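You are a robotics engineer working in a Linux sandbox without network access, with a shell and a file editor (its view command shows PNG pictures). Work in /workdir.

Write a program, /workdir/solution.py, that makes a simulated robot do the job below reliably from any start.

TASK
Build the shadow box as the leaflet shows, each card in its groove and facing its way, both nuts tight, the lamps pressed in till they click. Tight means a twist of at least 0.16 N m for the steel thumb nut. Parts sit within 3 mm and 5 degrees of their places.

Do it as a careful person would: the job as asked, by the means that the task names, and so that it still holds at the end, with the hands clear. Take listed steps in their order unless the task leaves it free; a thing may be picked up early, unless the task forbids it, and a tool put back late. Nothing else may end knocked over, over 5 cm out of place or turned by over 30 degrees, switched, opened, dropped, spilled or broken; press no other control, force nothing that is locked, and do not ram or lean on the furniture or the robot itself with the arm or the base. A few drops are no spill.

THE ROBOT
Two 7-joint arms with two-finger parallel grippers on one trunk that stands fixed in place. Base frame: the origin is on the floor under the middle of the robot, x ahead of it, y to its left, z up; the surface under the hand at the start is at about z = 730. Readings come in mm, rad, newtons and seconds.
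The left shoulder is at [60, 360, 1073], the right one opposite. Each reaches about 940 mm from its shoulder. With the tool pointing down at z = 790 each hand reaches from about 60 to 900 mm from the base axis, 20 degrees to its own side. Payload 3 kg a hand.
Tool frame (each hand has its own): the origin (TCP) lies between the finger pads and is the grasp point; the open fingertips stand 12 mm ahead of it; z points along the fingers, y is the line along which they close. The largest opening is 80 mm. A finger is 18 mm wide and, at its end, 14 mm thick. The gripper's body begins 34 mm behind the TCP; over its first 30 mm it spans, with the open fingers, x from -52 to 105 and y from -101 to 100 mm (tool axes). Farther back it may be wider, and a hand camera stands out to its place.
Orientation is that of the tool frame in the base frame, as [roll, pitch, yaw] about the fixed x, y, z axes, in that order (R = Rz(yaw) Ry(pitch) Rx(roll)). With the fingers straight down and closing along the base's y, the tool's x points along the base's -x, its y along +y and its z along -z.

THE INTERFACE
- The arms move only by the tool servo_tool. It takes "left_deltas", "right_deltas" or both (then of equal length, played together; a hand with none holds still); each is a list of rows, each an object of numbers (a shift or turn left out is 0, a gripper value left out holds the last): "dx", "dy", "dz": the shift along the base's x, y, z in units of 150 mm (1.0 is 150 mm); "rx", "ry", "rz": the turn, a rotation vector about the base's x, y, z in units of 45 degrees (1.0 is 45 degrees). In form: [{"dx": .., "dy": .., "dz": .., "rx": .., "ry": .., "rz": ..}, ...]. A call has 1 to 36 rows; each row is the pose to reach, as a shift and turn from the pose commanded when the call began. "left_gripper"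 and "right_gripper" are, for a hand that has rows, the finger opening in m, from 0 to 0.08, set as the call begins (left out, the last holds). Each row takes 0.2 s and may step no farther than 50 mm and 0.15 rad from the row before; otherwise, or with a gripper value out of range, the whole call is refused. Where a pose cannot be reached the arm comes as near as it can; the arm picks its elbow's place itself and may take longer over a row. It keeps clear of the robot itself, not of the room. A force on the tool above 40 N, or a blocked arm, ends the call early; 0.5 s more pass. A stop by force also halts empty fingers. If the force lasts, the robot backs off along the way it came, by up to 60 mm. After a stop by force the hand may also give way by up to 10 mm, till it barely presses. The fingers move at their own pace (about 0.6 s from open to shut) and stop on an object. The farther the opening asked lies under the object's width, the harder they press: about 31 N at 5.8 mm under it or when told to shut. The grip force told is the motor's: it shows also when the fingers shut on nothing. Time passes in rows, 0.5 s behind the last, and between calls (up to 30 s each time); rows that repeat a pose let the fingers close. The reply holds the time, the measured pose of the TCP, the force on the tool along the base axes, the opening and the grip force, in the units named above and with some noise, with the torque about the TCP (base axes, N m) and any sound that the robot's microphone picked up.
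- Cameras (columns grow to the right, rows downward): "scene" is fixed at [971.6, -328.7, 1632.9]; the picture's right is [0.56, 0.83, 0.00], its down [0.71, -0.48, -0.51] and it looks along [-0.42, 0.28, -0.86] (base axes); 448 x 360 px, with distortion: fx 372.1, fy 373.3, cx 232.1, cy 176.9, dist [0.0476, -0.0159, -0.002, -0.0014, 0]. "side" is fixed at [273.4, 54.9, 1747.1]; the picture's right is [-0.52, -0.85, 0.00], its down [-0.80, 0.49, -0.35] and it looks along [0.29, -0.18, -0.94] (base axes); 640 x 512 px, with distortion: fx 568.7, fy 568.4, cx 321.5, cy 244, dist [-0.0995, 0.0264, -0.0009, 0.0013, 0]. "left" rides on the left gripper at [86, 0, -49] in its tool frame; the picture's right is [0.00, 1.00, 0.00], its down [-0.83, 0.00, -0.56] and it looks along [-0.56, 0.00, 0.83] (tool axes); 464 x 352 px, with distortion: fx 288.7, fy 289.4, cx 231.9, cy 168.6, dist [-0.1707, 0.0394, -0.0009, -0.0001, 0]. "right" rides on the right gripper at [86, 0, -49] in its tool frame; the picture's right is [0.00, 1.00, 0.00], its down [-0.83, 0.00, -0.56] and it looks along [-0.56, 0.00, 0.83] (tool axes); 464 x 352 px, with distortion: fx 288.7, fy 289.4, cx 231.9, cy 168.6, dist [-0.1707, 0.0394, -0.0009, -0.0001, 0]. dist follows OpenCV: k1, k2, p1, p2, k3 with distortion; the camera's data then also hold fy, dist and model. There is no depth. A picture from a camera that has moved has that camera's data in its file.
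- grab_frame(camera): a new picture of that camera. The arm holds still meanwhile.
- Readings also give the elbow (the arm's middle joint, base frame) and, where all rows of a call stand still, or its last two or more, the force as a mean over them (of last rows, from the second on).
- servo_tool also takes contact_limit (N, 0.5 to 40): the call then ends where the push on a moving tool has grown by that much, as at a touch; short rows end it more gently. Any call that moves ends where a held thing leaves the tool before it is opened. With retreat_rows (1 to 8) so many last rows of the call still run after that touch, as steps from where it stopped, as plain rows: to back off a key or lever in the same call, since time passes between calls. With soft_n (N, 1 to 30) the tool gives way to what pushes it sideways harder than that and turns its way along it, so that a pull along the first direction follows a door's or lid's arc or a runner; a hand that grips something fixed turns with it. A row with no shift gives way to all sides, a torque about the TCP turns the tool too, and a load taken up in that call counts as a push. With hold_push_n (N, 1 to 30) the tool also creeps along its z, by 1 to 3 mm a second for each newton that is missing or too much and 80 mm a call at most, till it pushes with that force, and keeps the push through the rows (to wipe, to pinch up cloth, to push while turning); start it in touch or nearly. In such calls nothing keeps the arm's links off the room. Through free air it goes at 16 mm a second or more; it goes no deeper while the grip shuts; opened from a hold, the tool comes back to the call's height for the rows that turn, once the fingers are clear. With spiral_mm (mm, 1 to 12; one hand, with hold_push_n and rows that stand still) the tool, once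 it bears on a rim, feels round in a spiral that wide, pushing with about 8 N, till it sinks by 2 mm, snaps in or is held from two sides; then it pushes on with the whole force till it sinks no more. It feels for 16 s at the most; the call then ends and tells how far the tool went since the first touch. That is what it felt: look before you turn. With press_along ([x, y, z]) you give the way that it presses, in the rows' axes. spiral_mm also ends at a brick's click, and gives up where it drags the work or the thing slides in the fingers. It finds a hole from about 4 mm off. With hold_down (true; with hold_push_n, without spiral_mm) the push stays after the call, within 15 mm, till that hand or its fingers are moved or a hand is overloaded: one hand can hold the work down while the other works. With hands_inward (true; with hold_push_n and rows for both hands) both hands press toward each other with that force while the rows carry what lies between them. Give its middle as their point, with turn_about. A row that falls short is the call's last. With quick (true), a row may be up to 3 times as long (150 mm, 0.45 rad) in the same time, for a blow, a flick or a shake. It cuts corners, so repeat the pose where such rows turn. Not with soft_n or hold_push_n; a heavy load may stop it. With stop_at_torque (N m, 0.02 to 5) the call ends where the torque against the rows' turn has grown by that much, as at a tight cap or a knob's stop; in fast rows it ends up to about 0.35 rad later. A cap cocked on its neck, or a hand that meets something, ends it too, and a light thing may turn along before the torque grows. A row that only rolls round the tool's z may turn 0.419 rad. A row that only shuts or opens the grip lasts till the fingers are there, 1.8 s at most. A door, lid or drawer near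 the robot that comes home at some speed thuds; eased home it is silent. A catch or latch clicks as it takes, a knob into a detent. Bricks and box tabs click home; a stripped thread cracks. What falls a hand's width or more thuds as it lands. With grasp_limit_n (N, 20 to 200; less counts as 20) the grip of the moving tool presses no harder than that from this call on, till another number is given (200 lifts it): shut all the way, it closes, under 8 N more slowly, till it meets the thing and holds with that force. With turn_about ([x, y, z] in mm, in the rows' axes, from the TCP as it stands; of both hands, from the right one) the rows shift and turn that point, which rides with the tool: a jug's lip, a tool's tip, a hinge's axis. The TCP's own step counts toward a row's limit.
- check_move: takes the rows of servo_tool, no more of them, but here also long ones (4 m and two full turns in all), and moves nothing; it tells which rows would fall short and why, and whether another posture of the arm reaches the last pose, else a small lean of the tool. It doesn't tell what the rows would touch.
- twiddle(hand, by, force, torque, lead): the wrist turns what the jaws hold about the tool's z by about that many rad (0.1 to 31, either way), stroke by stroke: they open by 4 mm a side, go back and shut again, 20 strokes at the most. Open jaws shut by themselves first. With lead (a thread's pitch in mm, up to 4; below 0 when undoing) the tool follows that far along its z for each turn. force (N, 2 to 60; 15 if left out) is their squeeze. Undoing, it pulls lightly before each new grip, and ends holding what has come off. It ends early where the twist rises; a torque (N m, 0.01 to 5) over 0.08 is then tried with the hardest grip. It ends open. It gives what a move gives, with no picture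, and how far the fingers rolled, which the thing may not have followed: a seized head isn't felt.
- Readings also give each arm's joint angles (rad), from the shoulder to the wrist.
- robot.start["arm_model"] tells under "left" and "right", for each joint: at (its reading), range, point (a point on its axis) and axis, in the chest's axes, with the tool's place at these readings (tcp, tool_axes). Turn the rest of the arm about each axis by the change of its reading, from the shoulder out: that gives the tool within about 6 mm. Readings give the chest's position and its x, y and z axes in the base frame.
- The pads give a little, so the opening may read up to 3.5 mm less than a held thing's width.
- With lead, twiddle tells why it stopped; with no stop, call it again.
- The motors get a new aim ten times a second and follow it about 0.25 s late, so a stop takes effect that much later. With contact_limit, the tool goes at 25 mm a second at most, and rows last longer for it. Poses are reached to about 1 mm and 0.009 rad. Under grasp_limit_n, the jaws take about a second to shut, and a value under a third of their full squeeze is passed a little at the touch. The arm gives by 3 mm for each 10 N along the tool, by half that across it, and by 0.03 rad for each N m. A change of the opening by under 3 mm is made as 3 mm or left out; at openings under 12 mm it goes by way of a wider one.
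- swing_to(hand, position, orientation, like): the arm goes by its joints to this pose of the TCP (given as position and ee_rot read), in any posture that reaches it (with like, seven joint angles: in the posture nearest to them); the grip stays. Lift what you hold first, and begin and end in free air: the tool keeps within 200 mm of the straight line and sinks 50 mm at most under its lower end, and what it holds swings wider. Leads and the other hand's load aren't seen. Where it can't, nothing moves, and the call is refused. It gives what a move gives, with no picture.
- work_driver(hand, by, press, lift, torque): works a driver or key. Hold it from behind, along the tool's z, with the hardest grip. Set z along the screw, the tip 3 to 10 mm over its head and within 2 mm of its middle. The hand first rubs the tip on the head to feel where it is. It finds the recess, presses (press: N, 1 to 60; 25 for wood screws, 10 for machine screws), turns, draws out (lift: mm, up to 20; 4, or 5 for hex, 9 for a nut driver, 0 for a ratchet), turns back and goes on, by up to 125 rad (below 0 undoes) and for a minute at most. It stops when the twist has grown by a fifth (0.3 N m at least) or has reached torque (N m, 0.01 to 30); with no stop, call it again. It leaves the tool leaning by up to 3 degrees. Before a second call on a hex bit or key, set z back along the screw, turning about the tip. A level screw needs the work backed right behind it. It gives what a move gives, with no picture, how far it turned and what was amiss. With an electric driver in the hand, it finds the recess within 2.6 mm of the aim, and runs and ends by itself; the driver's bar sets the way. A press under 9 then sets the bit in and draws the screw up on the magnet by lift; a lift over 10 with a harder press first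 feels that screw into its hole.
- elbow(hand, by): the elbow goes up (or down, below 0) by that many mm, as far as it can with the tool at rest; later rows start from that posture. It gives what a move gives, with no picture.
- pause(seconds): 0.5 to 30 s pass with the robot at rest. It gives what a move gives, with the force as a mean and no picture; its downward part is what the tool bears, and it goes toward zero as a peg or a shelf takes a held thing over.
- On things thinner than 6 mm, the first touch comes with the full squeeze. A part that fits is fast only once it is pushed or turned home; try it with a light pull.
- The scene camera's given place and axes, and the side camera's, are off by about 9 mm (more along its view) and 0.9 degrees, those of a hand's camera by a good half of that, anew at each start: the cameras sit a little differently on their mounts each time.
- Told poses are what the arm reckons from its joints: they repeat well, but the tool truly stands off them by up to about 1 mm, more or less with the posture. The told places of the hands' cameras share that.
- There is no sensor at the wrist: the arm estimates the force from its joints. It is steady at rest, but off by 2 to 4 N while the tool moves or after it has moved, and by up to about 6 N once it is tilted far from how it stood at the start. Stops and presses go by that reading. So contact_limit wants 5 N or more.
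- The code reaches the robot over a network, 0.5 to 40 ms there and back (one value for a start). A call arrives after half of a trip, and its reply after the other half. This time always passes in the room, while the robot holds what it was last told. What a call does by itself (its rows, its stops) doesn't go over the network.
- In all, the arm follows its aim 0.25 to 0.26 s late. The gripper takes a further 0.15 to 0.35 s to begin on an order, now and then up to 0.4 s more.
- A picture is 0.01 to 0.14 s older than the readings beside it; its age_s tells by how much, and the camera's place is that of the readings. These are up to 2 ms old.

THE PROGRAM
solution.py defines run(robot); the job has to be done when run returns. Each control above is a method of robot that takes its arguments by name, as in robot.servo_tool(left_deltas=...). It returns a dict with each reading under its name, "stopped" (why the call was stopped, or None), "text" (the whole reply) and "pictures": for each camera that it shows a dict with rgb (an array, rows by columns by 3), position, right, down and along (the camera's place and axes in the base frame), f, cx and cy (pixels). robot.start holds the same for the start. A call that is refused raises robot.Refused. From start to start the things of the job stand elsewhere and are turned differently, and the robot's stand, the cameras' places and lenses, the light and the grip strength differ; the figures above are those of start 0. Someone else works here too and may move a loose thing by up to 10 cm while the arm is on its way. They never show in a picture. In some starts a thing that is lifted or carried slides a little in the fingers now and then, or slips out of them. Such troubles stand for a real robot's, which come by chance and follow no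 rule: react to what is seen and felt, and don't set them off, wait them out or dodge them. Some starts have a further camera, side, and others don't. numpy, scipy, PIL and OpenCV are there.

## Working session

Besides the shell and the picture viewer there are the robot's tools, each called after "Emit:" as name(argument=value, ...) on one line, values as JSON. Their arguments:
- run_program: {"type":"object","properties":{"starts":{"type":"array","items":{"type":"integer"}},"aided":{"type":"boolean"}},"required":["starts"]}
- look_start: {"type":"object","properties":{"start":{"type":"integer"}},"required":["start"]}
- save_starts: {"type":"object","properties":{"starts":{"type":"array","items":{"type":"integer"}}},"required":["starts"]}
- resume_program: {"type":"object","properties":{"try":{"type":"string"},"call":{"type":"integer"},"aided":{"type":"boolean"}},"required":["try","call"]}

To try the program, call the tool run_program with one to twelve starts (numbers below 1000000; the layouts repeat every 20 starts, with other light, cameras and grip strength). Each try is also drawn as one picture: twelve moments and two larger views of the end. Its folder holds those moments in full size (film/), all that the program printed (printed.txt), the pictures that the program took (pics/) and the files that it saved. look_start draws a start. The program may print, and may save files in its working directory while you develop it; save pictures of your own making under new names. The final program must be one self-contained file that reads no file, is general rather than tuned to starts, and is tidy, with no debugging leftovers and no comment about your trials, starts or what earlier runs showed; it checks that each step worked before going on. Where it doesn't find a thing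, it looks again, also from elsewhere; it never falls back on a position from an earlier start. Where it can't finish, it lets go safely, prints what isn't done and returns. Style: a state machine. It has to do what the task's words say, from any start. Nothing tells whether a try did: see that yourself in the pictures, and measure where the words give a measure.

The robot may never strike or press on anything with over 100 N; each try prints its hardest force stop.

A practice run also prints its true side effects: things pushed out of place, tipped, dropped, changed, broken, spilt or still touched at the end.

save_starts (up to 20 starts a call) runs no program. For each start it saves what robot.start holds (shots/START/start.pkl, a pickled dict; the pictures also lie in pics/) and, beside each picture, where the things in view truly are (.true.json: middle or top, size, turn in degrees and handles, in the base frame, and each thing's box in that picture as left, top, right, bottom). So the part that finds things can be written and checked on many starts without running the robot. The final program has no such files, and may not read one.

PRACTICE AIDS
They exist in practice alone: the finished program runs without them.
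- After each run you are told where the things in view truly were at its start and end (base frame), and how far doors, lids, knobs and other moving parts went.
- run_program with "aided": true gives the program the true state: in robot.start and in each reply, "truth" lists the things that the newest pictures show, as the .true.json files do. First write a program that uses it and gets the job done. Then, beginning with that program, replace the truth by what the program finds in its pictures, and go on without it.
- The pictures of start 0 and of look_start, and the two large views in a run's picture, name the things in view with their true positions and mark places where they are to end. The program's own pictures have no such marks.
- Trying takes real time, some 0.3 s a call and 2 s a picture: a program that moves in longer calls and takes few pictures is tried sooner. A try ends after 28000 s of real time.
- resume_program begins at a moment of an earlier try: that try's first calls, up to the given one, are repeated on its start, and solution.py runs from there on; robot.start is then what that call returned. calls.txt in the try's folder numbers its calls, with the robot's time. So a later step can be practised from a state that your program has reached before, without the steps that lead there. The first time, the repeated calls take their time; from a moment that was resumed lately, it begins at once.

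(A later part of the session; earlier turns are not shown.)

```bash
cd /workdir && cat dev/spy.py dev/ex7.py dev/data.py dev/show.py mk.sh && cat tmp/layouts.txt && cat dev/ex6.py
```

```text
# ---------------------------------------------------------------- practice only
import pickle
np.set_printoptions(precision=1,suppress=True,linewidth=170)
class Spy:
    def __init__(s,r):
        s.r=r; s.start=r.start; s.Refused=r.Refused; s.last=r.start; s.n=0; s.things={}; s.shots=[]; s.tag=''; s.note(r.start)
    def note(s,o):
        if 'clock' in o: s.last=o
        seen={}
        for t in o.get('truth') or []: seen.setdefault(t['name'],[]).append(t)
        for n,ts in seen.items():
            old=s.things.get(n,[])
            if ('nut' in n or 'lamp' in n) and len(ts)==1 and old:
                far=max(old,key=lambda t:np.linalg.norm(np.array(t['centre'])-ts[0]['centre']))
                if np.linalg.norm(np.array(far['centre'])-ts[0]['centre'])>15: ts=ts+[far]
            s.things[n]=ts
    def find(s,name): return [t for n,ts in s.things.items() if name in n for t in ts]
    def save(s): pickle.dump(s.shots,open('shots.pkl','wb'))
    def __getattr__(s,k):
        f=getattr(s.r,k)
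        def g(**a):
            o=f(**a); s.n+=1; s.note(o)
            if k=='grab_frame': s.shots.append(dict(name=s.tag,n=s.n,cam=a['camera'],pic=o['pictures'][a['camera']],truth=o.get('truth'),read={k:v for k,v in s.last.items() if k not in('pictures','truth')}))
            if o.get('heard'): print('HEARD',s.n,o['clock'],o['heard'])
            return o
        return g
def st(arm,tag=''):
    print(tag,'#',arm.robot.n,'t',arm.reply['clock'],arm.pose,'F',arm.read('contact_force'),'T',np.round(arm.read('torque'),3).tolist(),'w',arm.width,'g',arm.read('grip_force'),'|',arm.reply['stopped'])
def snap(arm,tag,cam=None):
    arm.robot.tag=tag; return arm.robot.grab_frame(camera=cam or arm.side)
def tell(robot,frame,name):
    print('   ',name,[(frame.inward(t['centre']),t['tilt'],t['yaw']) for t in robot.find(name)])
def run(robot):
    robot=Spy(robot)
    try: go(robot)
    finally: robot.save()
def look(arm,pose,tag):
    way=[pose] if tag[0]=='S' else route(arm,pose,FIXTURES+[CARDS_IN_RACK],185)
    if way is None: print('no way',tag,arm.goal,pose); return
    if len(way)>3: print('detour',tag)
    s=arm.try_move(*way)
    if s or 'out of reach' in arm.reply['text']: print('STOP',tag,s,way,arm.read('joint angles'))
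    q=arm.read('joint angles'); e=arm.read('elbow'); n=arm.robot.n; arm.raise_elbow()
    if arm.robot.n>n: print('elbow',tag,q,e,arm.read('joint angles'),arm.read('elbow'),arm.pose-pose)
    snap(arm,tag)
def pick_view(arm,target,dist,cands,solids):
    for yaw,pitch in cands:
        p=arm.unwound(viewpoint(target,dist,yaw,pitch))
        if hand_room(p,80,solids)>20 and reachable(arm,p,solids): return p
def go(robot):
    L,R=Arm(robot,'left'),Arm(robot,'right')
    look(L,vec(430,300,1120,-55,0,0),'S3'); L.move(vec(450,520,1100,0,0,0))
    look(R,vec(430,-300,1120,55,0,0),'S2'); snap(R,'side','side') if 'side' in robot.start['pictures'] else 0
    look(R,vec(400,-60,1130,0,0,0),'S1'); look(R,vec(450,-60,1150,0,22,0),'S4')
    F=Frame(*robot.find('case')[0]['centre'][:2],739); L.frame=R.frame=F
    solids=FIXTURES+[CARDS_IN_RACK]
    def caseviews(arm,s):
        for yaw,pitch in((-60,20),(-25,-8),(10,25),(45,-5),(80,22),(115,0),(150,20),(185,-5)):
            for dp in(0,-8,8,-16,16):
                p=arm.unwound(viewpoint(vec(0,0,90),235,s*yaw,pitch+dp))
                if hand_room(p,80,solids)>20 and reachable(arm,p,solids):
                    look(arm,p,f'case_{arm.side}_{yaw}'); break
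            else: print('no view',arm.side,yaw)
    caseviews(R,1)
    for tag,t,c in(('gap',(122,0,10),[(y,p) for p in(34,25,15) for y in(90,110,70,-90,130)]),('back',(70,-200,10),[(y,p) for p in(34,25,15) for y in(90,70,110,50)]),
                   ('corner',(-110,-210,10),[(y,p) for p in(34,25,15) for y in(0,20,-20,45)]),('front',(-130,0,10),[(y,p) for p in(34,25,15) for y in(0,20,-20,45)])):
        p=pick_view(R,vec(*t),320,c,solids)
        if p is None: print('no view',tag)
        else: look(R,p,'survey_'+tag)
    for t in robot.find('nut')+robot.find('lamp')+robot.find('lid'):
        c=F.inward(t['centre']); best=None; n=t['name'].split()[-1]
        for h in(85,120,160,200):
            for yaw in sorted(range(-90,200,30),key=lambda y:abs(y-R.goal[3])):
                p=R.unwound(vec(c[0],c[1],h,yaw,0,0))
                if hand_room(p,80,solids)>10 and reachable(R,p,solids): best=p; break
            if best is not None: break
        if best is None: print('no near view',c); continue
        look(R,best,'near_'+n)
    R.move(at_height(R.goal,250),vec(60,-430,330,0,0,0))
    caseviews(L,-1)
    for tag,t,d,c in(('a',(-80,215,90),230,[(0,10),(0,20)]),('b',(60,215,90),230,[(0,10),(0,0)]),('c',(-17,215,100),270,[(-90,30),(-90,20),(-90,10)])):
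        p=pick_view(L,vec(*t),d,c,solids)
        if p is None: print('no view rack',tag)
        else: look(L,p,'rack_'+tag)
    print('end',L.reply['clock'],L.read('joint angles'),R.read('joint angles'))
import glob,pickle,sys,time,os
sys.path.insert(0,'/workdir/dev')
for f in sorted(glob.glob('/workdir/src/*.py')): exec(compile(open(f).read(),f,'exec'))
from show import sheet,bright
np.set_printoptions(precision=2,suppress=True,linewidth=170)
RUNS=['010_start48','010_start53']+sorted(os.path.basename(f) for f in glob.glob('/workdir/runs/011_*'))
def load(run): return pickle.load(open(f'/workdir/runs/{run}/shots.pkl','rb'))
def true_case(S):
    for s in S:
        for t in s['truth'] or []:
            if 'case' in t['name']: return Frame(t['centre'][0],t['centre'][1],739)
def view(s,frame=Frame(),err=np.zeros(6)): return View(s['pic'],s['read'][s['cam']+'_width'],frame,err)
def label(im,t):
    im=np.ascontiguousarray(im); cv2.putText(im,t,(3,12),0,0.42,(255,255,0),1); return im
CAL=pickle.load(open('/workdir/tmp/cal.pkl','rb'))
def views(run,pat,S=None):
    import re
    S=S or load(run); o=[]
    for s in S:
        if s['cam'] in('left','right') and re.fullmatch(pat,s['name']):
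            f,e=CAL[run,s['cam']]; v=view(s,Frame(*f),e); v.shot=s; o.append(v)
    return o
import sys,pickle,cv2,numpy as np,re
# show.py run regex scale cols [rot]
def sheet(ims,cols,out):
    h=max(i.shape[0] for i in ims); w=max(i.shape[1] for i in ims)
    ims=[cv2.copyMakeBorder(i,0,h-i.shape[0],0,w-i.shape[1],0) for i in ims]
    while len(ims)%cols: ims.append(np.zeros_like(ims[0]))
    cv2.imwrite(out,np.vstack([np.hstack(ims[i:i+cols]) for i in range(0,len(ims),cols)])[:,:,::-1])
def bright(im):
    return np.clip(im.astype(float)*(235/np.percentile(im,99)),0,255).astype(np.uint8)
if __name__=='__main__':
    import glob
    run=glob.glob(f'runs/{sys.argv[1]}*')[0]
    S=pickle.load(open(run+'/shots.pkl','rb'))
    sc=float(sys.argv[3]); ims=[]
    for k,s in enumerate(S):
        if re.fullmatch(sys.argv[2],s['name']):
            im=bright(s['pic']['rgb'])
            if len(sys.argv)>5: im=im[::-1,::-1]
            im=cv2.resize(im,None,fx=sc,fy=sc,interpolation=cv2.INTER_CUBIC)
            cv2.putText(im,f"{k}:{s['name']}",(4,14),0,0.5,(255,255,0),1); ims.append(im)
    sheet(ims,int(sys.argv[4]),'tmp/a.png'); print(len(ims))
#!/bin/bash
# mk.sh [extra files]: builds solution.py from src/ (plus practice files)
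cd /workdir; cat src/*.py "$@" > solution.py; python3 -c "import ast;ast.parse(open('solution.py').read())" && python3 -B -c "import solution" && wc -l solution.py
0 (360, 448, 3) [628.9, 219.0, 1036.5] [472.0, -264.5, 1114.6] [-0.1, 0.0, 1072.9] [[1.0, 0.0, 0.0], [0.0, 1.0, 0.0], [0.0, 0.0, 1.0]]
1 (360, 448, 3) [656.0, 180.6, 1051.6] [519.3, -277.3, 1069.8] [0.1, 0.1, 1073.0] [[1.0, 0.0004, 0.0], [-0.0004, 1.0, 0.0], [0.0, 0.0, 1.0]]
2 (360, 448, 3) [614.3, 274.2, 1017.8] [514.3, -149.5, 1061.4] [-0.1, -0.0, 1073.2] [[1.0, 0.0, 0.0], [0.0, 1.0, 0.0], [0.0, 0.0, 1.0]]
3 (360, 448, 3) [604.9, 218.1, 1063.6] [532.9, -209.1, 1063.9] [0.0, 0.1, 1072.9] [[1.0, 0.0, 0.0], [0.0, 1.0, 0.0], [0.0, 0.0, 1.0]]
4 (360, 448, 3) [457.3, 297.0, 1045.8] [585.7, -239.9, 1047.5] [-0.0, 0.1, 1073.0] [[1.0, 0.0004, 0.0], [-0.0004, 1.0, 0.0], [0.0, 0.0, 1.0]]
5 (360, 448, 3) [541.7, 347.5, 1026.6] [585.8, -133.4, 1027.9] [-0.1, 0.1, 1072.8] [[1.0, 0.0004, 0.0], [-0.0004, 1.0, 0.0], [0.0, 0.0, 1.0]]
6 (360, 448, 3) [499.6, 238.3, 1119.1] [501.6, -173.9, 1048.0] [-0.1, -0.2, 1073.1] [[1.0, 0.0, 0.0], [0.0, 1.0, 0.0], [0.0, 0.0, 1.0]]
7 (360, 448, 3) [528.2, 375.5, 1101.5] [598.8, -102.4, 1054.8] [0.1, 0.1, 1073.0] [[1.0, 0.0004, 0.0], [-0.0004, 1.0, 0.0], [0.0, 0.0, 1.0]]
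8 (360, 448, 3) [490.3, 416.9, 1094.8] [667.7, -42.1, 1032.9] [0.0, 0.1, 1073.1] [[1.0, 0.0, 0.0], [0.0, 1.0, 0.0], [0.0, 0.0, 1.0]]
9 (360, 448, 3) [529.8, 336.6, 1033.1] [524.8, -110.7, 1056.8] [0.1, 0.2, 1072.9] [[1.0, 0.0, 0.0], [0.0, 1.0, 0.0], [0.0, 0.0, 1.0]]
10 (360, 448, 3) [476.1, 299.1, 1033.7] [498.6, -177.4, 1065.2] [0.0, -0.3, 1073.1] [[1.0, 0.0004, 0.0], [-0.0004, 1.0, 0.0], [0.0, 0.0, 1.0]]
11 (360, 448, 3) [549.0, 137.8, 1120.0] [571.6, -232.3, 1093.7] [0.0, 0.0, 1073.1] [[1.0, 0.0004, 0.0], [-0.0004, 1.0, 0.0], [0.0, 0.0, 1.0]]
12 (360, 448, 3) [572.5, 345.4, 1030.2] [618.9, -133.2, 1117.7] [-0.0, -0.0, 1073.0] [[1.0, 0.0, 0.0], [0.0, 1.0, 0.0], [0.0, 0.0, 1.0]]
13 (360, 448, 3) [482.2, 251.3, 1110.9] [578.3, -163.6, 1107.0] [0.1, -0.0, 1072.9] [[1.0, 0.0, 0.0], [0.0, 1.0, 0.0], [0.0, 0.0, 1.0]]
14 (360, 448, 3) [547.0, 240.4, 1037.6] [643.6, -229.1, 1015.0] [0.0, -0.1, 1072.9] [[1.0, 0.0004, 0.0], [-0.0004, 1.0, 0.0], [0.0, 0.0, 1.0]]
15 (360, 448, 3) [465.5, 345.2, 1020.3] [690.8, -47.9, 1033.6] [-0.0, -0.1, 1073.2] [[1.0, 0.0004, 0.0], [-0.0004, 1.0, 0.0], [0.0, 0.0, 1.0]]
16 (360, 448, 3) [495.4, 323.4, 1117.8] [625.5, -170.3, 1016.5] [0.1, -0.0, 1073.1] [[1.0, 0.0004, 0.0], [-0.0004, 1.0, 0.0], [0.0, 0.0, 1.0]]
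17 (360, 448, 3) [517.3, 266.2, 1029.8] [658.3, -204.1, 1066.4] [0.1, -0.1, 1072.9] [[1.0, 0.0004, 0.0], [-0.0004, 1.0, 0.0], [0.0, 0.0, 1.0]]
18 (360, 448, 3) [543.0, 292.0, 1048.2] [651.7, -197.0, 1031.1] [0.1, 0.0, 1073.0] [[1.0, 0.0004, 0.0], [-0.0004, 1.0, 0.0], [0.0, 0.0, 1.0]]
19 (360, 448, 3) [485.1, 299.2, 1082.3] [479.6, -71.6, 1041.1] [-0.0, 0.1, 1073.0] [[1.0, 0.0004, 0.0], [-0.0004, 1.0, 0.0], [0.0, 0.0, 1.0]]
--- 0
   blue scene card [747.0, 160.0, 789.0]  -90.0 
   clear pane [675.0, 160.0, 789.0] [136.0, 2.0, 100.0] -90.0 
   gold scene card [639.0, 160.0, 789.0]  -90.0 
   green scene card [711.0, 160.0, 789.0]  -90.0 
   grey scene card [531.0, 160.0, 789.0]  -90.0 
   push-in lamp [472.0, -270.0, 750.0] [22.0, 22.0, 40.0] -122.0 90
   push-in lamp [747.0, -115.0, 750.0] [22.0, 22.0, 40.0] 135.0 90
   red scene card [495.0, 160.0, 789.0]  -90.0 
   shadow box case [638.0, -55.0, 803.0] [168.0, 146.0, 129.0] -90.0 
   shadow box leaflet [906.0, -55.0, 872.0] [420.0, 193.0, 265.0] -90.0 
   shadow box lid [668.0, -305.0, 751.0] [168.0, 146.0, 24.0] 5.0 
   shadow box project board [727.0, -55.0, 749.0] [640.0, 560.0, 39.0] -90.0 
   steel thumb nut [499.0, -65.0, 745.0] [25.0, 25.0, 13.0] -123.0 
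   steel thumb nut [508.0, -328.0, 745.0] [25.0, 25.0, 13.0] -26.0 
   teal scene card [603.0, 160.0, 789.0]  -90.0 
   white scene card [567.0, 160.0, 789.0]  -90.0 
--- 1
   blue scene card [597.0, 160.0, 789.0]  -90.0 
   clear pane [525.0, 160.0, 789.0] [136.0, 2.0, 100.0] -90.0 
   gold scene card [489.0, 160.0, 789.0]  -90.0 
   green scene card [561.0, 160.0, 789.0]  -90.0 
   grey scene card [381.0, 160.0, 789.0]  -90.0 
   orange peg stamp [654.0, -412.0, 758.0] [22.0, 22.0, 56.0] -90.0 
   push-in lamp [367.0, -302.0, 750.0] [22.0, 22.0, 40.0] -24.0 90
   push-in lamp [369.0, -158.0, 750.0] [22.0, 22.0, 40.0] -9.0 90
   red scene card [345.0, 160.0, 789.0]  -90.0 
   shadow box case [488.0, -55.0, 803.0] [168.0, 146.0, 129.0] -90.0 
   shadow box leaflet [756.0, -55.0, 872.0] [420.0, 193.0, 265.0] -90.0 
   shadow box lid [548.0, -270.0, 751.0] [168.0, 146.0, 24.0] -90.0 
   steel thumb nut [324.0, -285.0, 745.0] [25.0, 25.0, 13.0] -98.0 
   steel thumb nut [379.0, -59.0, 745.0] [25.0, 25.0, 13.0] 3.0 
   teal scene card [453.0, 160.0, 789.0]  -90.0 
   white scene card [417.0, 160.0, 789.0]  -90.0 
--- 2
   blue scene card [547.0, 210.0, 789.0]  -90.0 
   clear pane [475.0, 210.0, 789.0] [136.0, 2.0, 100.0] -90.0 
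   gold scene card [439.0, 210.0, 789.0]  -90.0 
   green scene card [511.0, 210.0, 789.0]  -90.0 
   grey scene card [331.0, 210.0, 789.0]  -90.0 
   push-in lamp [283.0, -290.0, 750.0] [22.0, 22.0, 40.0] -139.0 90
   push-in lamp [355.0, -266.0, 750.0] [22.0, 22.0, 40.0] 134.0 90
   red scene card [295.0, 210.0, 789.0]  -90.0 
   shadow box case [438.0, -5.0, 803.0] [168.0, 146.0, 129.0] -90.0 
   shadow box leaflet [706.0, -5.0, 872.0] [420.0, 193.0, 265.0] -90.0 
   shadow box lid [498.0, -220.0, 751.0] [168.0, 146.0, 24.0] -90.0 
   shadow box project board [527.0, -5.0, 749.0] [640.0, 560.0, 39.0] -90.0 
   steel thumb nut [268.0, 63.0, 745.0] [25.0, 25.0, 13.0] 30.0 
   steel thumb nut [274.0, -210.0, 745.0] [25.0, 25.0, 13.0] 167.0 
   teal scene card [403.0, 210.0, 789.0]  -90.0 
   white scene card [367.0, 210.0, 789.0]  -90.0 
--- 3
   blue scene card [647.0, 160.0, 789.0]  -90.0 
   clear pane [575.0, 160.0, 789.0] [136.0, 2.0, 100.0] -90.0 
   gold scene card [539.0, 160.0, 789.0]  -90.0 
   green scene card [611.0, 160.0, 789.0]  -90.0 
   grey scene card [431.0, 160.0, 789.0]  -90.0 
   push-in lamp [470.0, -336.0, 750.0] [22.0, 22.0, 40.0] 100.0 90
   push-in lamp [485.0, -299.0, 750.0] [22.0, 22.0, 40.0] -15.0 90
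   red scene card [395.0, 160.0, 789.0]  -90.0 
   shadow box case [538.0, -55.0, 803.0] [168.0, 146.0, 129.0] -90.0 
   shadow box leaflet [806.0, -55.0, 872.0] [420.0, 193.0, 265.0] -90.0 
   shadow box lid [598.0, -270.0, 751.0] [168.0, 146.0, 24.0] -90.0 
   shadow box project board [627.0, -55.0, 749.0] [640.0, 560.0, 39.0] -90.0 
   steel thumb nut [369.0, -213.0, 745.0] [25.0, 25.0, 13.0] 142.0 
   steel thumb nut [379.0, -99.0, 745.0] [25.0, 25.0, 13.0] -11.0 
   teal scene card [503.0, 160.0, 789.0]  -90.0 
   white scene card [467.0, 160.0, 789.0]  -90.0 
--- 4
   blue scene card [647.0, 210.0, 789.0]  -90.0 
   clear pane [575.0, 210.0, 789.0] [136.0, 2.0, 100.0] -90.0 
   gold scene card [539.0, 210.0, 789.0]  -90.0 
   green peg stamp [704.0, -415.0, 758.0] [22.0, 22.0, 56.0] -90.0 
   green scene card [611.0, 210.0, 789.0]  -90.0 
   grey scene card [431.0, 210.0, 789.0]  -90.0 
   orange peg stamp [704.0, -362.0, 758.0] [22.0, 22.0, 56.0] -90.0 
   push-in lamp [369.0, -261.0, 750.0] [22.0, 22.0, 40.0] 129.0 90
   push-in lamp [437.0, 4.0, 750.0] [22.0, 22.0, 40.0] 88.0 90
   red scene card [395.0, 210.0, 789.0]  -90.0 
   shadow box case [538.0, -5.0, 803.0] [168.0, 146.0, 129.0] -90.0 
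   shadow box lid [598.0, -220.0, 751.0] [168.0, 146.0, 24.0] -90.0 
   steel thumb nut [414.0, -45.0, 745.0] [25.0, 25.0, 13.0] 57.0 
   steel thumb nut [489.0, -191.0, 745.0] [25.0, 25.0, 13.0] -130.0 
   teal scene card [503.0, 210.0, 789.0]  -90.0 
   white scene card [467.0, 210.0, 789.0]  -90.0 
--- 5
   blue scene card [647.0, 260.0, 789.0]  -90.0 
< truncated lines 240-267 >
... 
   steel thumb nut [346.0, -220.0, 745.0] [25.0, 25.0, 13.0] -21.0 
   steel thumb nut [605.0, -106.0, 745.0] [25.0, 25.0, 13.0] 63.0 
   teal scene card [453.0, 210.0, 789.0]  -90.0 
   white scene card [417.0, 210.0, 789.0]  -90.0 
--- 7
   blue scene card [647.0, 210.0, 789.0]  -90.0 
   clear pane [575.0, 210.0, 789.0] [136.0, 2.0, 100.0] -90.0 
   gold scene card [539.0, 210.0, 789.0]  -90.0 
   green scene card [611.0, 210.0, 789.0]  -90.0 
   grey scene card [431.0, 210.0, 789.0]  -90.0 
   push-in lamp [384.0, -206.0, 750.0] [22.0, 22.0, 40.0] -113.0 90
   push-in lamp [425.0, -193.0, 750.0] [22.0, 22.0, 40.0] -106.0 90
   red scene card [395.0, 210.0, 789.0]  -90.0 
   shadow box case [538.0, -5.0, 803.0] [168.0, 146.0, 129.0] -90.0 
   shadow box leaflet [806.0, -5.0, 872.0] [420.0, 193.0, 265.0] -90.0 
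   shadow box lid [598.0, -220.0, 751.0] [168.0, 146.0, 24.0] -90.0 
   shadow box project board [627.0, -5.0, 749.0] [640.0, 560.0, 39.0] -90.0 
   steel thumb nut [387.0, -257.0, 745.0] [25.0, 25.0, 13.0] 58.0 
   steel thumb nut [420.0, 25.0, 745.0] [25.0, 25.0, 13.0] 174.0 
   teal scene card [503.0, 210.0, 789.0]  -90.0 
   white scene card [467.0, 210.0, 789.0]  -90.0 
--- 8
   blue scene card [547.0, 310.0, 789.0]  -90.0 
   clear pane [475.0, 310.0, 789.0] [136.0, 2.0, 100.0] -90.0 
   gold scene card [439.0, 310.0, 789.0]  -90.0 
   green scene card [511.0, 310.0, 789.0]  -90.0 
   grey scene card [331.0, 310.0, 789.0]  -90.0 
   orange peg stamp [604.0, -262.0, 758.0] [22.0, 22.0, 56.0] -90.0 
   push-in lamp [300.0, -166.0, 750.0] [22.0, 22.0, 40.0] 102.0 90
   push-in lamp [394.0, -37.0, 750.0] [22.0, 22.0, 40.0] -59.0 90
   red scene card [295.0, 310.0, 789.0]  -90.0 
   shadow box case [438.0, 95.0, 803.0] [168.0, 146.0, 129.0] -90.0 
   shadow box leaflet [706.0, 95.0, 872.0] [420.0, 193.0, 265.0] -90.0 
   shadow box lid [498.0, -120.0, 751.0] [168.0, 146.0, 24.0] -90.0 
   steel thumb nut [280.0, 99.0, 745.0] [25.0, 25.0, 13.0] -169.0 
   steel thumb nut [331.0, -9.0, 745.0] [25.0, 25.0, 13.0] 174.0 
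   teal scene card [403.0, 310.0, 789.0]  -90.0 
   white scene card [367.0, 310.0, 789.0]  -90.0 
--- 9
   blue scene card [647.0, 260.0, 789.0]  -90.0 
   clear pane [575.0, 260.0, 789.0] [136.0, 2.0, 100.0] -90.0 
   gold scene card [539.0, 260.0, 789.0]  -90.0 
   green scene card [611.0, 260.0, 789.0]  -90.0 
   grey scene card [431.0, 260.0, 789.0]  -90.0 
   push-in lamp [369.0, 139.0, 750.0] [22.0, 22.0, 40.0] -78.0 90
   push-in lamp [380.0, -94.0, 750.0] [22.0, 22.0, 40.0] -119.0 90
   red scene card [395.0, 260.0, 789.0]  -90.0 
   shadow box case [538.0, 45.0, 803.0] [168.0, 146.0, 129.0] -90.0 
   shadow box leaflet [806.0, 45.0, 872.0] [420.0, 193.0, 265.0] -90.0 
   shadow box lid [580.0, -194.0, 751.0] [168.0, 146.0, 24.0] -4.0 
   shadow box project board [627.0, 45.0, 749.0] [640.0, 560.0, 39.0] -90.0 
   steel thumb nut [425.0, -75.0, 745.0] [25.0, 25.0, 13.0] -9.0 
   steel thumb nut [601.0, -76.0, 745.0] [25.0, 25.0, 13.0] 52.0 
   teal scene card [503.0, 260.0, 789.0]  -90.0 
   white scene card [467.0, 260.0, 789.0]  -90.0 
--- 10
   blue scene card [597.0, 160.0, 789.0]  -90.0 
   clear pane [525.0, 160.0, 789.0] [136.0, 2.0, 100.0] -90.0 
   gold scene card [489.0, 160.0, 789.0]  -90.0 
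   green scene card [561.0, 160.0, 789.0]  -90.0 
   grey scene card [381.0, 160.0, 789.0]  -90.0 
   push-in lamp [353.0, -34.0, 750.0] [22.0, 22.0, 40.0] -154.0 90
   push-in lamp [416.0, -241.0, 750.0] [22.0, 22.0, 40.0] 110.0 90
   red scene card [345.0, 160.0, 789.0]  -90.0 
   shadow box case [488.0, -55.0, 803.0] [168.0, 146.0, 129.0] -90.0 
   shadow box leaflet [756.0, -55.0, 872.0] [420.0, 193.0, 265.0] -90.0 
   shadow box lid [545.0, -287.0, 751.0] [168.0, 146.0, 24.0] 97.0 
   shadow box project board [577.0, -55.0, 749.0] [640.0, 560.0, 39.0] -90.0 
   steel thumb nut [378.0, -139.0, 745.0] [25.0, 25.0, 13.0] 111.0 
   steel thumb nut [433.0, -170.0, 745.0] [25.0, 25.0, 13.0] 152.0 
   teal scene card [453.0, 160.0, 789.0]  -90.0 
   white scene card [417.0, 160.0, 789.0]  -90.0 
--- 11
   blue scene card [597.0, 110.0, 789.0]  -90.0 
   clear pane [525.0, 110.0, 789.0] [136.0, 2.0, 100.0] -90.0 
   gold scene card [489.0, 110.0, 789.0]  -90.0 
   green scene card [561.0, 110.0, 789.0]  -90.0 
   grey scene card [381.0, 110.0, 789.0]  -90.0 
   push-in lamp [327.0, -300.0, 750.0] [22.0, 22.0, 40.0] -87.0 90
   push-in lamp [424.0, -293.0, 750.0] [22.0, 22.0, 40.0] 175.0 90
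   red scene card [345.0, 110.0, 789.0]  -90.0 
   shadow box case [488.0, -105.0, 803.0] [168.0, 146.0, 129.0] -90.0 
   shadow box leaflet [756.0, -105.0, 872.0] [420.0, 193.0, 265.0] -90.0 
   shadow box lid [548.0, -320.0, 751.0] [168.0, 146.0, 24.0] -90.0 
   shadow box project board [577.0, -105.0, 749.0] [640.0, 560.0, 39.0] -90.0 
   steel thumb nut [371.0, -22.0, 745.0] [25.0, 25.0, 13.0] -178.0 
   steel thumb nut [619.0, -158.0, 745.0] [25.0, 25.0, 13.0] 79.0 
   teal scene card [453.0, 110.0, 789.0]  -90.0 
   white scene card [417.0, 110.0, 789.0]  -90.0 
--- 12
   blue scene card [647.0, 210.0, 789.0]  -90.0 
   clear pane [575.0, 210.0, 789.0] [136.0, 2.0, 100.0] -90.0 
   gold scene card [539.0, 210.0, 789.0]  -90.0 
   green scene card [611.0, 210.0, 789.0]  -90.0 
   grey scene card [431.0, 210.0, 789.0]  -90.0 
   push-in lamp [369.0, -35.0, 750.0] [22.0, 22.0, 40.0] -170.0 90
   push-in lamp [374.0, -91.0, 750.0] [22.0, 22.0, 40.0] 138.0 90
   red scene card [395.0, 210.0, 789.0]  -90.0 
   shadow box case [538.0, -5.0, 803.0] [168.0, 146.0, 129.0] -90.0 
   shadow box leaflet [806.0, -5.0, 872.0] [420.0, 193.0, 265.0] -90.0 
   shadow box lid [598.0, -220.0, 751.0] [168.0, 146.0, 24.0] -90.0 
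   shadow box project board [627.0, -5.0, 749.0] [640.0, 560.0, 39.0] -90.0 
   steel thumb nut [428.0, -143.0, 745.0] [25.0, 25.0, 13.0] 111.0 
   steel thumb nut [492.0, -226.0, 745.0] [25.0, 25.0, 13.0] -96.0 
   teal scene card [503.0, 210.0, 789.0]  -90.0 
   white scene card [467.0, 210.0, 789.0]  -90.0 
--- 13
   blue scene card [647.0, 210.0, 789.0]  -90.0 
   clear pane [575.0, 210.0, 789.0] [136.0, 2.0, 100.0] -90.0 
   gold scene card [539.0, 210.0, 789.0]  -90.0 
   green scene card [611.0, 210.0, 789.0]  -90.0 
   grey scene card [431.0, 210.0, 789.0]  -90.0 
   push-in lamp [463.0, -231.0, 750.0] [22.0, 22.0, 40.0] -105.0 90
   push-in lamp [643.0, -63.0, 750.0] [22.0, 22.0, 40.0] 70.0 90
   red scene card [395.0, 210.0, 789.0]  -90.0 
   shadow box case [538.0, -5.0, 803.0] [168.0, 146.0, 129.0] -90.0 
   shadow box leaflet [806.0, -5.0, 872.0] [420.0, 193.0, 265.0] -90.0 
   shadow box lid [598.0, -220.0, 751.0] [168.0, 146.0, 24.0] -90.0 
   shadow box project board [627.0, -5.0, 749.0] [640.0, 560.0, 39.0] -90.0 
   steel thumb nut [372.0, -208.0, 745.0] [25.0, 25.0, 13.0] -16.0 
   steel thumb nut [671.0, 90.0, 745.0] [25.0, 25.0, 13.0] 172.0 
   teal scene card [503.0, 210.0, 789.0]  -90.0 
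   white scene card [467.0, 210.0, 789.0]  -90.0 
--- 14
   blue scene card [597.0, 160.0, 789.0]  -90.0 
   clear pane [525.0, 160.0, 789.0] [136.0, 2.0, 100.0] -90.0 
   gold scene card [489.0, 160.0, 789.0]  -90.0 
   green scene card [561.0, 160.0, 789.0]  -90.0 
   grey scene card [381.0, 160.0, 789.0]  -90.0 
   orange peg stamp [654.0, -412.0, 758.0] [22.0, 22.0, 56.0] -90.0 
   push-in lamp [386.0, -111.0, 750.0] [22.0, 22.0, 40.0] 61.0 90
   push-in lamp [443.0, -349.0, 750.0] [22.0, 22.0, 40.0] 97.0 90
   red scene card [345.0, 160.0, 789.0]  -90.0 
   shadow box case [488.0, -55.0, 803.0] [168.0, 146.0, 129.0] -90.0 
   shadow box leaflet [756.0, -55.0, 872.0] [420.0, 193.0, 265.0] -90.0 
   shadow box lid [545.0, -298.0, 751.0] [168.0, 146.0, 24.0] 91.0 
   steel thumb nut [319.0, -90.0, 745.0] [25.0, 25.0, 13.0] 160.0 
   steel thumb nut [429.0, -190.0, 745.0] [25.0, 25.0, 13.0] 1.0 
   teal scene card [453.0, 160.0, 789.0]  -90.0 
   white scene card [417.0, 160.0, 789.0]  -90.0 
--- 15
   blue scene card [697.0, 310.0, 789.0]  -90.0 
   clear pane [625.0, 310.0, 789.0] [136.0, 2.0, 100.0] -90.0 
   gold scene card [589.0, 310.0, 789.0]  -90.0 
   green scene card [661.0, 310.0, 789.0]  -90.0 
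   grey scene card [481.0, 310.0, 789.0]  -90.0 
   push-in lamp [423.0, 99.0, 750.0] [22.0, 22.0, 40.0] -112.0 90
   push-in lamp [543.0, -172.0, 750.0] [22.0, 22.0, 40.0] 168.0 90
   red scene card [445.0, 310.0, 789.0]  -90.0 
   shadow box case [588.0, 95.0, 803.0] [168.0, 146.0, 129.0] -90.0 
   shadow box leaflet [856.0, 95.0, 872.0] [420.0, 193.0, 265.0] -90.0 
   shadow box lid [648.0, -120.0, 751.0] [168.0, 146.0, 24.0] -90.0 
   shadow box project board [677.0, 95.0, 749.0] [640.0, 560.0, 39.0] -90.0 
   steel thumb nut [423.0, -33.0, 745.0] [25.0, 25.0, 13.0] -179.0 
   steel thumb nut [695.0, 64.0, 745.0] [25.0, 25.0, 13.0] 31.0 
   teal scene card [553.0, 310.0, 789.0]  -90.0 
   white scene card [517.0, 310.0, 789.0]  -90.0 
--- 16
   blue scene card [597.0, 160.0, 789.0]  -90.0 
   clear pane [525.0, 160.0, 789.0] [136.0, 2.0, 100.0] -90.0 
   gold scene card [489.0, 160.0, 789.0]  -90.0 
   green scene card [561.0, 160.0, 789.0]  -90.0 
   grey scene card [381.0, 160.0, 789.0]  -90.0 
   push-in lamp [330.0, -85.0, 750.0] [22.0, 22.0, 40.0] 52.0 90
   push-in lamp [398.0, -319.0, 750.0] [22.0, 22.0, 40.0] 147.0 90
   red scene card [345.0, 160.0, 789.0]  -90.0 
   shadow box case [488.0, -55.0, 803.0] [168.0, 146.0, 129.0] -90.0 
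   shadow box leaflet [756.0, -55.0, 872.0] [420.0, 193.0, 265.0] -90.0 
   shadow box lid [548.0, -270.0, 751.0] [168.0, 146.0, 24.0] -90.0 
   shadow box project board [577.0, -55.0, 749.0] [640.0, 560.0, 39.0] -90.0 
   steel thumb nut [357.0, -19.0, 745.0] [25.0, 25.0, 13.0] -137.0 
   steel thumb nut [623.0, -113.0, 745.0] [25.0, 25.0, 13.0] 49.0 
   teal scene card [453.0, 160.0, 789.0]  -90.0 
   white scene card [417.0, 160.0, 789.0]  -90.0 
--- 17
   blue scene card [597.0, 210.0, 789.0]  -90.0 
   clear pane [525.0, 210.0, 789.0] [136.0, 2.0, 100.0] -90.0 
   gold scene card [489.0, 210.0, 789.0]  -90.0 
   green scene card [561.0, 210.0, 789.0]  -90.0 
   grey scene card [381.0, 210.0, 789.0]  -90.0 
   orange peg stamp [654.0, -362.0, 758.0] [22.0, 22.0, 56.0] -90.0 
   push-in lamp [316.0, -70.0, 750.0] [22.0, 22.0, 40.0] 130.0 90
   push-in lamp [321.0, -223.0, 750.0] [22.0, 22.0, 40.0] 161.0 90
   red scene card [345.0, 210.0, 789.0]  -90.0 
   shadow box case [488.0, -5.0, 803.0] [168.0, 146.0, 129.0] -90.0 
   shadow box leaflet [756.0, -5.0, 872.0] [420.0, 193.0, 265.0] -90.0 
   shadow box lid [487.0, -242.0, 751.0] [168.0, 146.0, 24.0] -171.0 
   steel thumb nut [371.0, -86.0, 745.0] [25.0, 25.0, 13.0] -143.0 
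   steel thumb nut [628.0, -47.0, 745.0] [25.0, 25.0, 13.0] -179.0 
   teal scene card [453.0, 210.0, 789.0]  -90.0 
   white scene card [417.0, 210.0, 789.0]  -90.0 
--- 18
   blue scene card [597.0, 160.0, 789.0]  -90.0 
   clear pane [525.0, 160.0, 789.0] [136.0, 2.0, 100.0] -90.0 
   gold scene card [489.0, 160.0, 789.0]  -90.0 
   green scene card [561.0, 160.0, 789.0]  -90.0 
   grey scene card [381.0, 160.0, 789.0]  -90.0 
   push-in lamp [322.0, -71.0, 750.0] [22.0, 22.0, 40.0] 2.0 90
   push-in lamp [348.0, -192.0, 750.0] [22.0, 22.0, 40.0] -90.0 90
   red scene card [345.0, 160.0, 789.0]  -90.0 
   shadow box case [488.0, -55.0, 803.0] [168.0, 146.0, 129.0] -90.0 
   shadow box leaflet [756.0, -55.0, 872.0] [420.0, 193.0, 265.0] -90.0 
   shadow box lid [548.0, -270.0, 751.0] [168.0, 146.0, 24.0] -90.0 
   shadow box project board [577.0, -55.0, 749.0] [640.0, 560.0, 39.0] -90.0 
   steel thumb nut [390.0, -137.0, 745.0] [25.0, 25.0, 13.0] -180.0 
   steel thumb nut [591.0, -115.0, 745.0] [25.0, 25.0, 13.0] -68.0 
   teal scene card [453.0, 160.0, 789.0]  -90.0 
   white scene card [417.0, 160.0, 789.0]  -90.0 
--- 19
   blue scene card [697.0, 210.0, 789.0]  -90.0 
   clear pane [625.0, 210.0, 789.0] [136.0, 2.0, 100.0] -90.0 
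   gold scene card [589.0, 210.0, 789.0]  -90.0 
   green scene card [661.0, 210.0, 789.0]  -90.0 
   grey scene card [481.0, 210.0, 789.0]  -90.0 
   push-in lamp [447.0, -170.0, 750.0] [22.0, 22.0, 40.0] -118.0 90
   push-in lamp [464.0, -56.0, 750.0] [22.0, 22.0, 40.0] 65.0 90
   red scene card [445.0, 210.0, 789.0]  -90.0 
   shadow box case [588.0, -5.0, 803.0] [168.0, 146.0, 129.0] -90.0 
   shadow box leaflet [856.0, -5.0, 872.0] [420.0, 193.0, 265.0] -90.0 
   shadow box lid [648.0, -220.0, 751.0] [168.0, 146.0, 24.0] -90.0 
   shadow box project board [677.0, -5.0, 749.0] [640.0, 560.0, 39.0] -90.0 
   steel thumb nut [417.0, 23.0, 745.0] [25.0, 25.0, 13.0] 139.0 
   steel thumb nut [446.0, -290.0, 745.0] [25.0, 25.0, 13.0] 123.0 
   teal scene card [553.0, 210.0, 789.0]  -90.0 
   white scene card [517.0, 210.0, 789.0]  -90.0 
def run(robot):
    print(list(robot.start))
    robot=Spy(robot)
    try: go(robot)
    finally: robot.save()
def go(robot):
    F=Frame(538,-5,739); L,R=Arm(robot,'left'),Arm(robot,'right'); L.frame=R.frame=F
    L.move(at_height(L.goal,300),vec(-60,450,320,0,0,0)); snap(L,'side','side')
    print(robot.check_move(right_deltas=R._rows([F.pose_outward(vec(400,0,100,0,0,0))])))
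    R.move(vec(55,-215,200,90,0,0),vec(55,-215,40,90,0,0),grip=40); R.move(vec(55,-215,20,90,0,0),step=10); R.set_grip(0); st(R,'lid')
    R.move(vec(55,-215,180,90,0,0),vec(-5+1.5,1.2,180,90,0,0),vec(-3.5,1.2,152,90,0,0))
    print(R.touch(vec(-3.5,1.2,126,90,0,0))); st(R,'touch')
    R.press(10,spiral_mm=4); print(R.reply['text'][-700:]); st(R,'spiral')
    print(R.touch(at_height(R.goal,126))); st(R,'touch')
    R.set_grip(45); R.move(at_height(R.goal,200)); snap(R,'lid'); tell(robot,F,'lid'); tell(robot,F,'case')
    for N,S,off in(((-124,-40),-76.5,(1.5,1.0)),((-49,-186),76.5,(-2.0,-2.0))):
        yaw=90 if S<0 else 0
        g=vec(*N,14,0,0,0)
        R.move(at_height(R.goal,200),at_height(g,200),at_height(g,30),grip=45); R.move(g,step=8); R.set_grip(0); st(R,'nut')
        p=vec(off[0],S+off[1],148,0,0,0)
        R.move(at_height(g,190),at_height(p,190),p); snap(R,'nut in hand')
        print(R.touch(at_height(p,132),6,2)); st(R,'touch')
        R.press(8,spiral_mm=4); print(R.reply['text'][-500:]); st(R,'spiral'); snap(R,'nut on'); tell(robot,F,'nut')
        R.set_grip(36); snap(R,'nut free'); tell(robot,F,'nut')
        R.move(vec(0,S,139,0,0,0),step=3)
        for k in range(6):
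            R.reply=r=robot.twiddle(hand='right',by=31,force=15,torque=0.3,lead=1); R.aim=R._measured(); st(R,'tw'); print(r['fingers rolled'],r['strokes'])
            if r['stopped']: break
        print(r['text'][-400:])
        R.set_grip(45); R.move(at_height(R.goal,200)); snap(R,'nut done'); tell(robot,F,'nut')
    # first lamp: carry to the staging place
    t=min(robot.find('lamp'),key=lambda t:t['centre'][1]); print(t)
    R.move(viewpoint(F.inward(t['centre']),230,0,25)); snap(R,'lamp')
    t=min(robot.find('lamp'),key=lambda t:t['centre'][1]); print(t)
```

View /workdir/start0/pics/000_side.png

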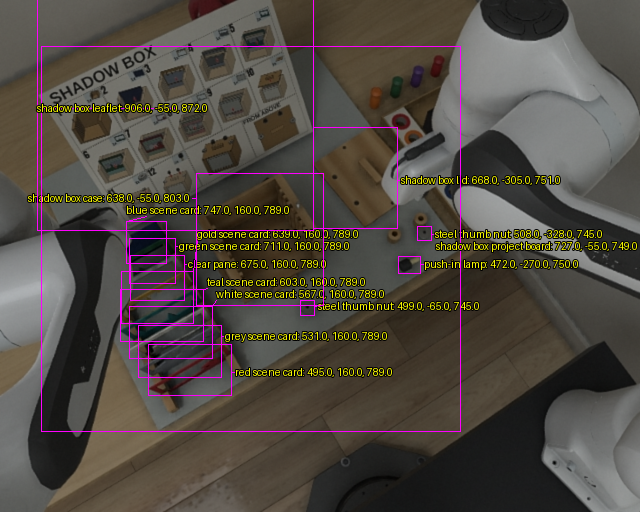

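```bash
cd /workdir && cat tmp/t4.py; cat tmp/t3.py; tail -5 runs/009_start4/calls.txt; ls runs/009_start4
```

```text
exec(open('/workdir/dev/data.py').read())
for r in RUNS:
    S=load(r); F=true_case(S); vs=views(r,'survey.*',S)
    T={}
    for s in S[:20]:
        for t in s['truth']:
            if s['name'][0]!='n' and any(k in t['name'] for k in('nut','lamp','lid')): T[t['name'].split()[-1],tuple(np.round(F.inward(t['centre'])[:2]/8))]=t
    solids=FIXTURES+[CARDS_IN_RACK]
    t0=time.time(); lid=find_lid(vs,solids); t1=time.time()
    tl=[t for k,t in T.items() if k[0]=='lid'][0]
    print(r,'lid',None if lid is None else (lid.origin[:2]-F.inward(tl['centre'])[:2],round(wrap(lid.yaw-tl['yaw']-90),2)),end=' ')
    solids=solids+lid_solids(lid)
    for v in views(r,'near_lid',S):
        l,n=fit_lid(v,lid,3); print('near',l.origin-lid.origin,round(l.yaw-lid.yaw,2),n,end=' ')
    P=find_parts(vs,solids); print(f'{t1-t0:.1f} {time.time()-t1:.1f}s')
    near=[(v,find_parts([v],solids)) for v in views(r,'near_(nut|lamp)',S)]
    for p in P:
        c=p.at+(10*heading(p.yaw) if p.kind=='lamp' else 0)
        e=min((c[:2]-F.inward(t['centre'])[:2] for k,t in T.items() if k[0]==p.kind),key=np.linalg.norm)
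        o=[f"{(q.at-p.at)[:2]} {wrap(q.yaw-p.yaw):.0f} s{q.score:.2f}" for v,Q in near for q in Q if q.kind==p.kind and np.linalg.norm(q.at-p.at)<8 and np.linalg.norm(F.inward(v.shot['read']['right_position'])[:2]-c[:2])<6]
        print('    ',p.kind,np.round(p.at[:2]),f'{p.yaw:.0f} s{p.score:.2f} err',e,o)
    for v,Q in near:
        for q in Q:
            if all(np.linalg.norm(q.at-p.at)>8 for p in P): print('    EXTRA',q.kind,q.at,round(q.score,2))
exec(open('/workdir/dev/data.py').read())
sys.path.insert(0,'/workdir/tmp'); import ba
if os.path.exists('tmp/sift.pkl'): SI=pickle.load(open('tmp/sift.pkl','rb'))
else:
    SI={(r,h):ba.calib([s for s in load(r) if s['cam']==h],False)*[1,1,1,1e3,1e3,1e3] for r in RUNS for h in('right','left')}; pickle.dump(SI,open('tmp/sift.pkl','wb'))
out={}; cls={}
for r in RUNS:
    S=load(r); F=true_case(S)
    for h in('right','left'):
        T=[s for s in S if s['cam']==h and s['name'][0] in 'cSs']+[s for s in S if s['cam']==h and s['name'][0]=='r']
        vs=[view(s) for s in T]
        f,e,q=calibrate(vs,F.moved(4,-3,0,0),np.zeros(6))
        print(r[-2:],h[0],f.origin-F.origin,f'{f.yaw:.2f}',np.round(e,1),f'q{q:.2f}','sift',np.round(SI[r,h]-e,1))
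        out[r,h]=(np.r_[f.origin,f.yaw],e)
        for v in vs:
            P,N,T_=measure_edges(v,case_edges(),2,False)
            res=T_-(v.project(P)*N).sum(1)
            for p,x in zip(P,res):
                k=tuple(int(c) if abs(abs(c)-m)<.1 or (m==111 and c==0) else '*' for c,m in zip(np.round(p,3),(73,84,111)))
                cls.setdefault(k,[]).append(x)
for k,v in cls.items(): print(k,len(v),np.round(np.median(v),2),np.round(np.median(np.abs(v-np.median(v))),2))
pickle.dump(out,open('/workdir/tmp/cal.pkl','wb'))
201 559.8 s servo_tool
202 560.8 s servo_tool
203 560.8 s grab_frame
204 563.1 s servo_tool
205 563.1 s grab_frame
calls.txt
film
film.png
pics
printed.txt
shots.pkl
solution.py
```

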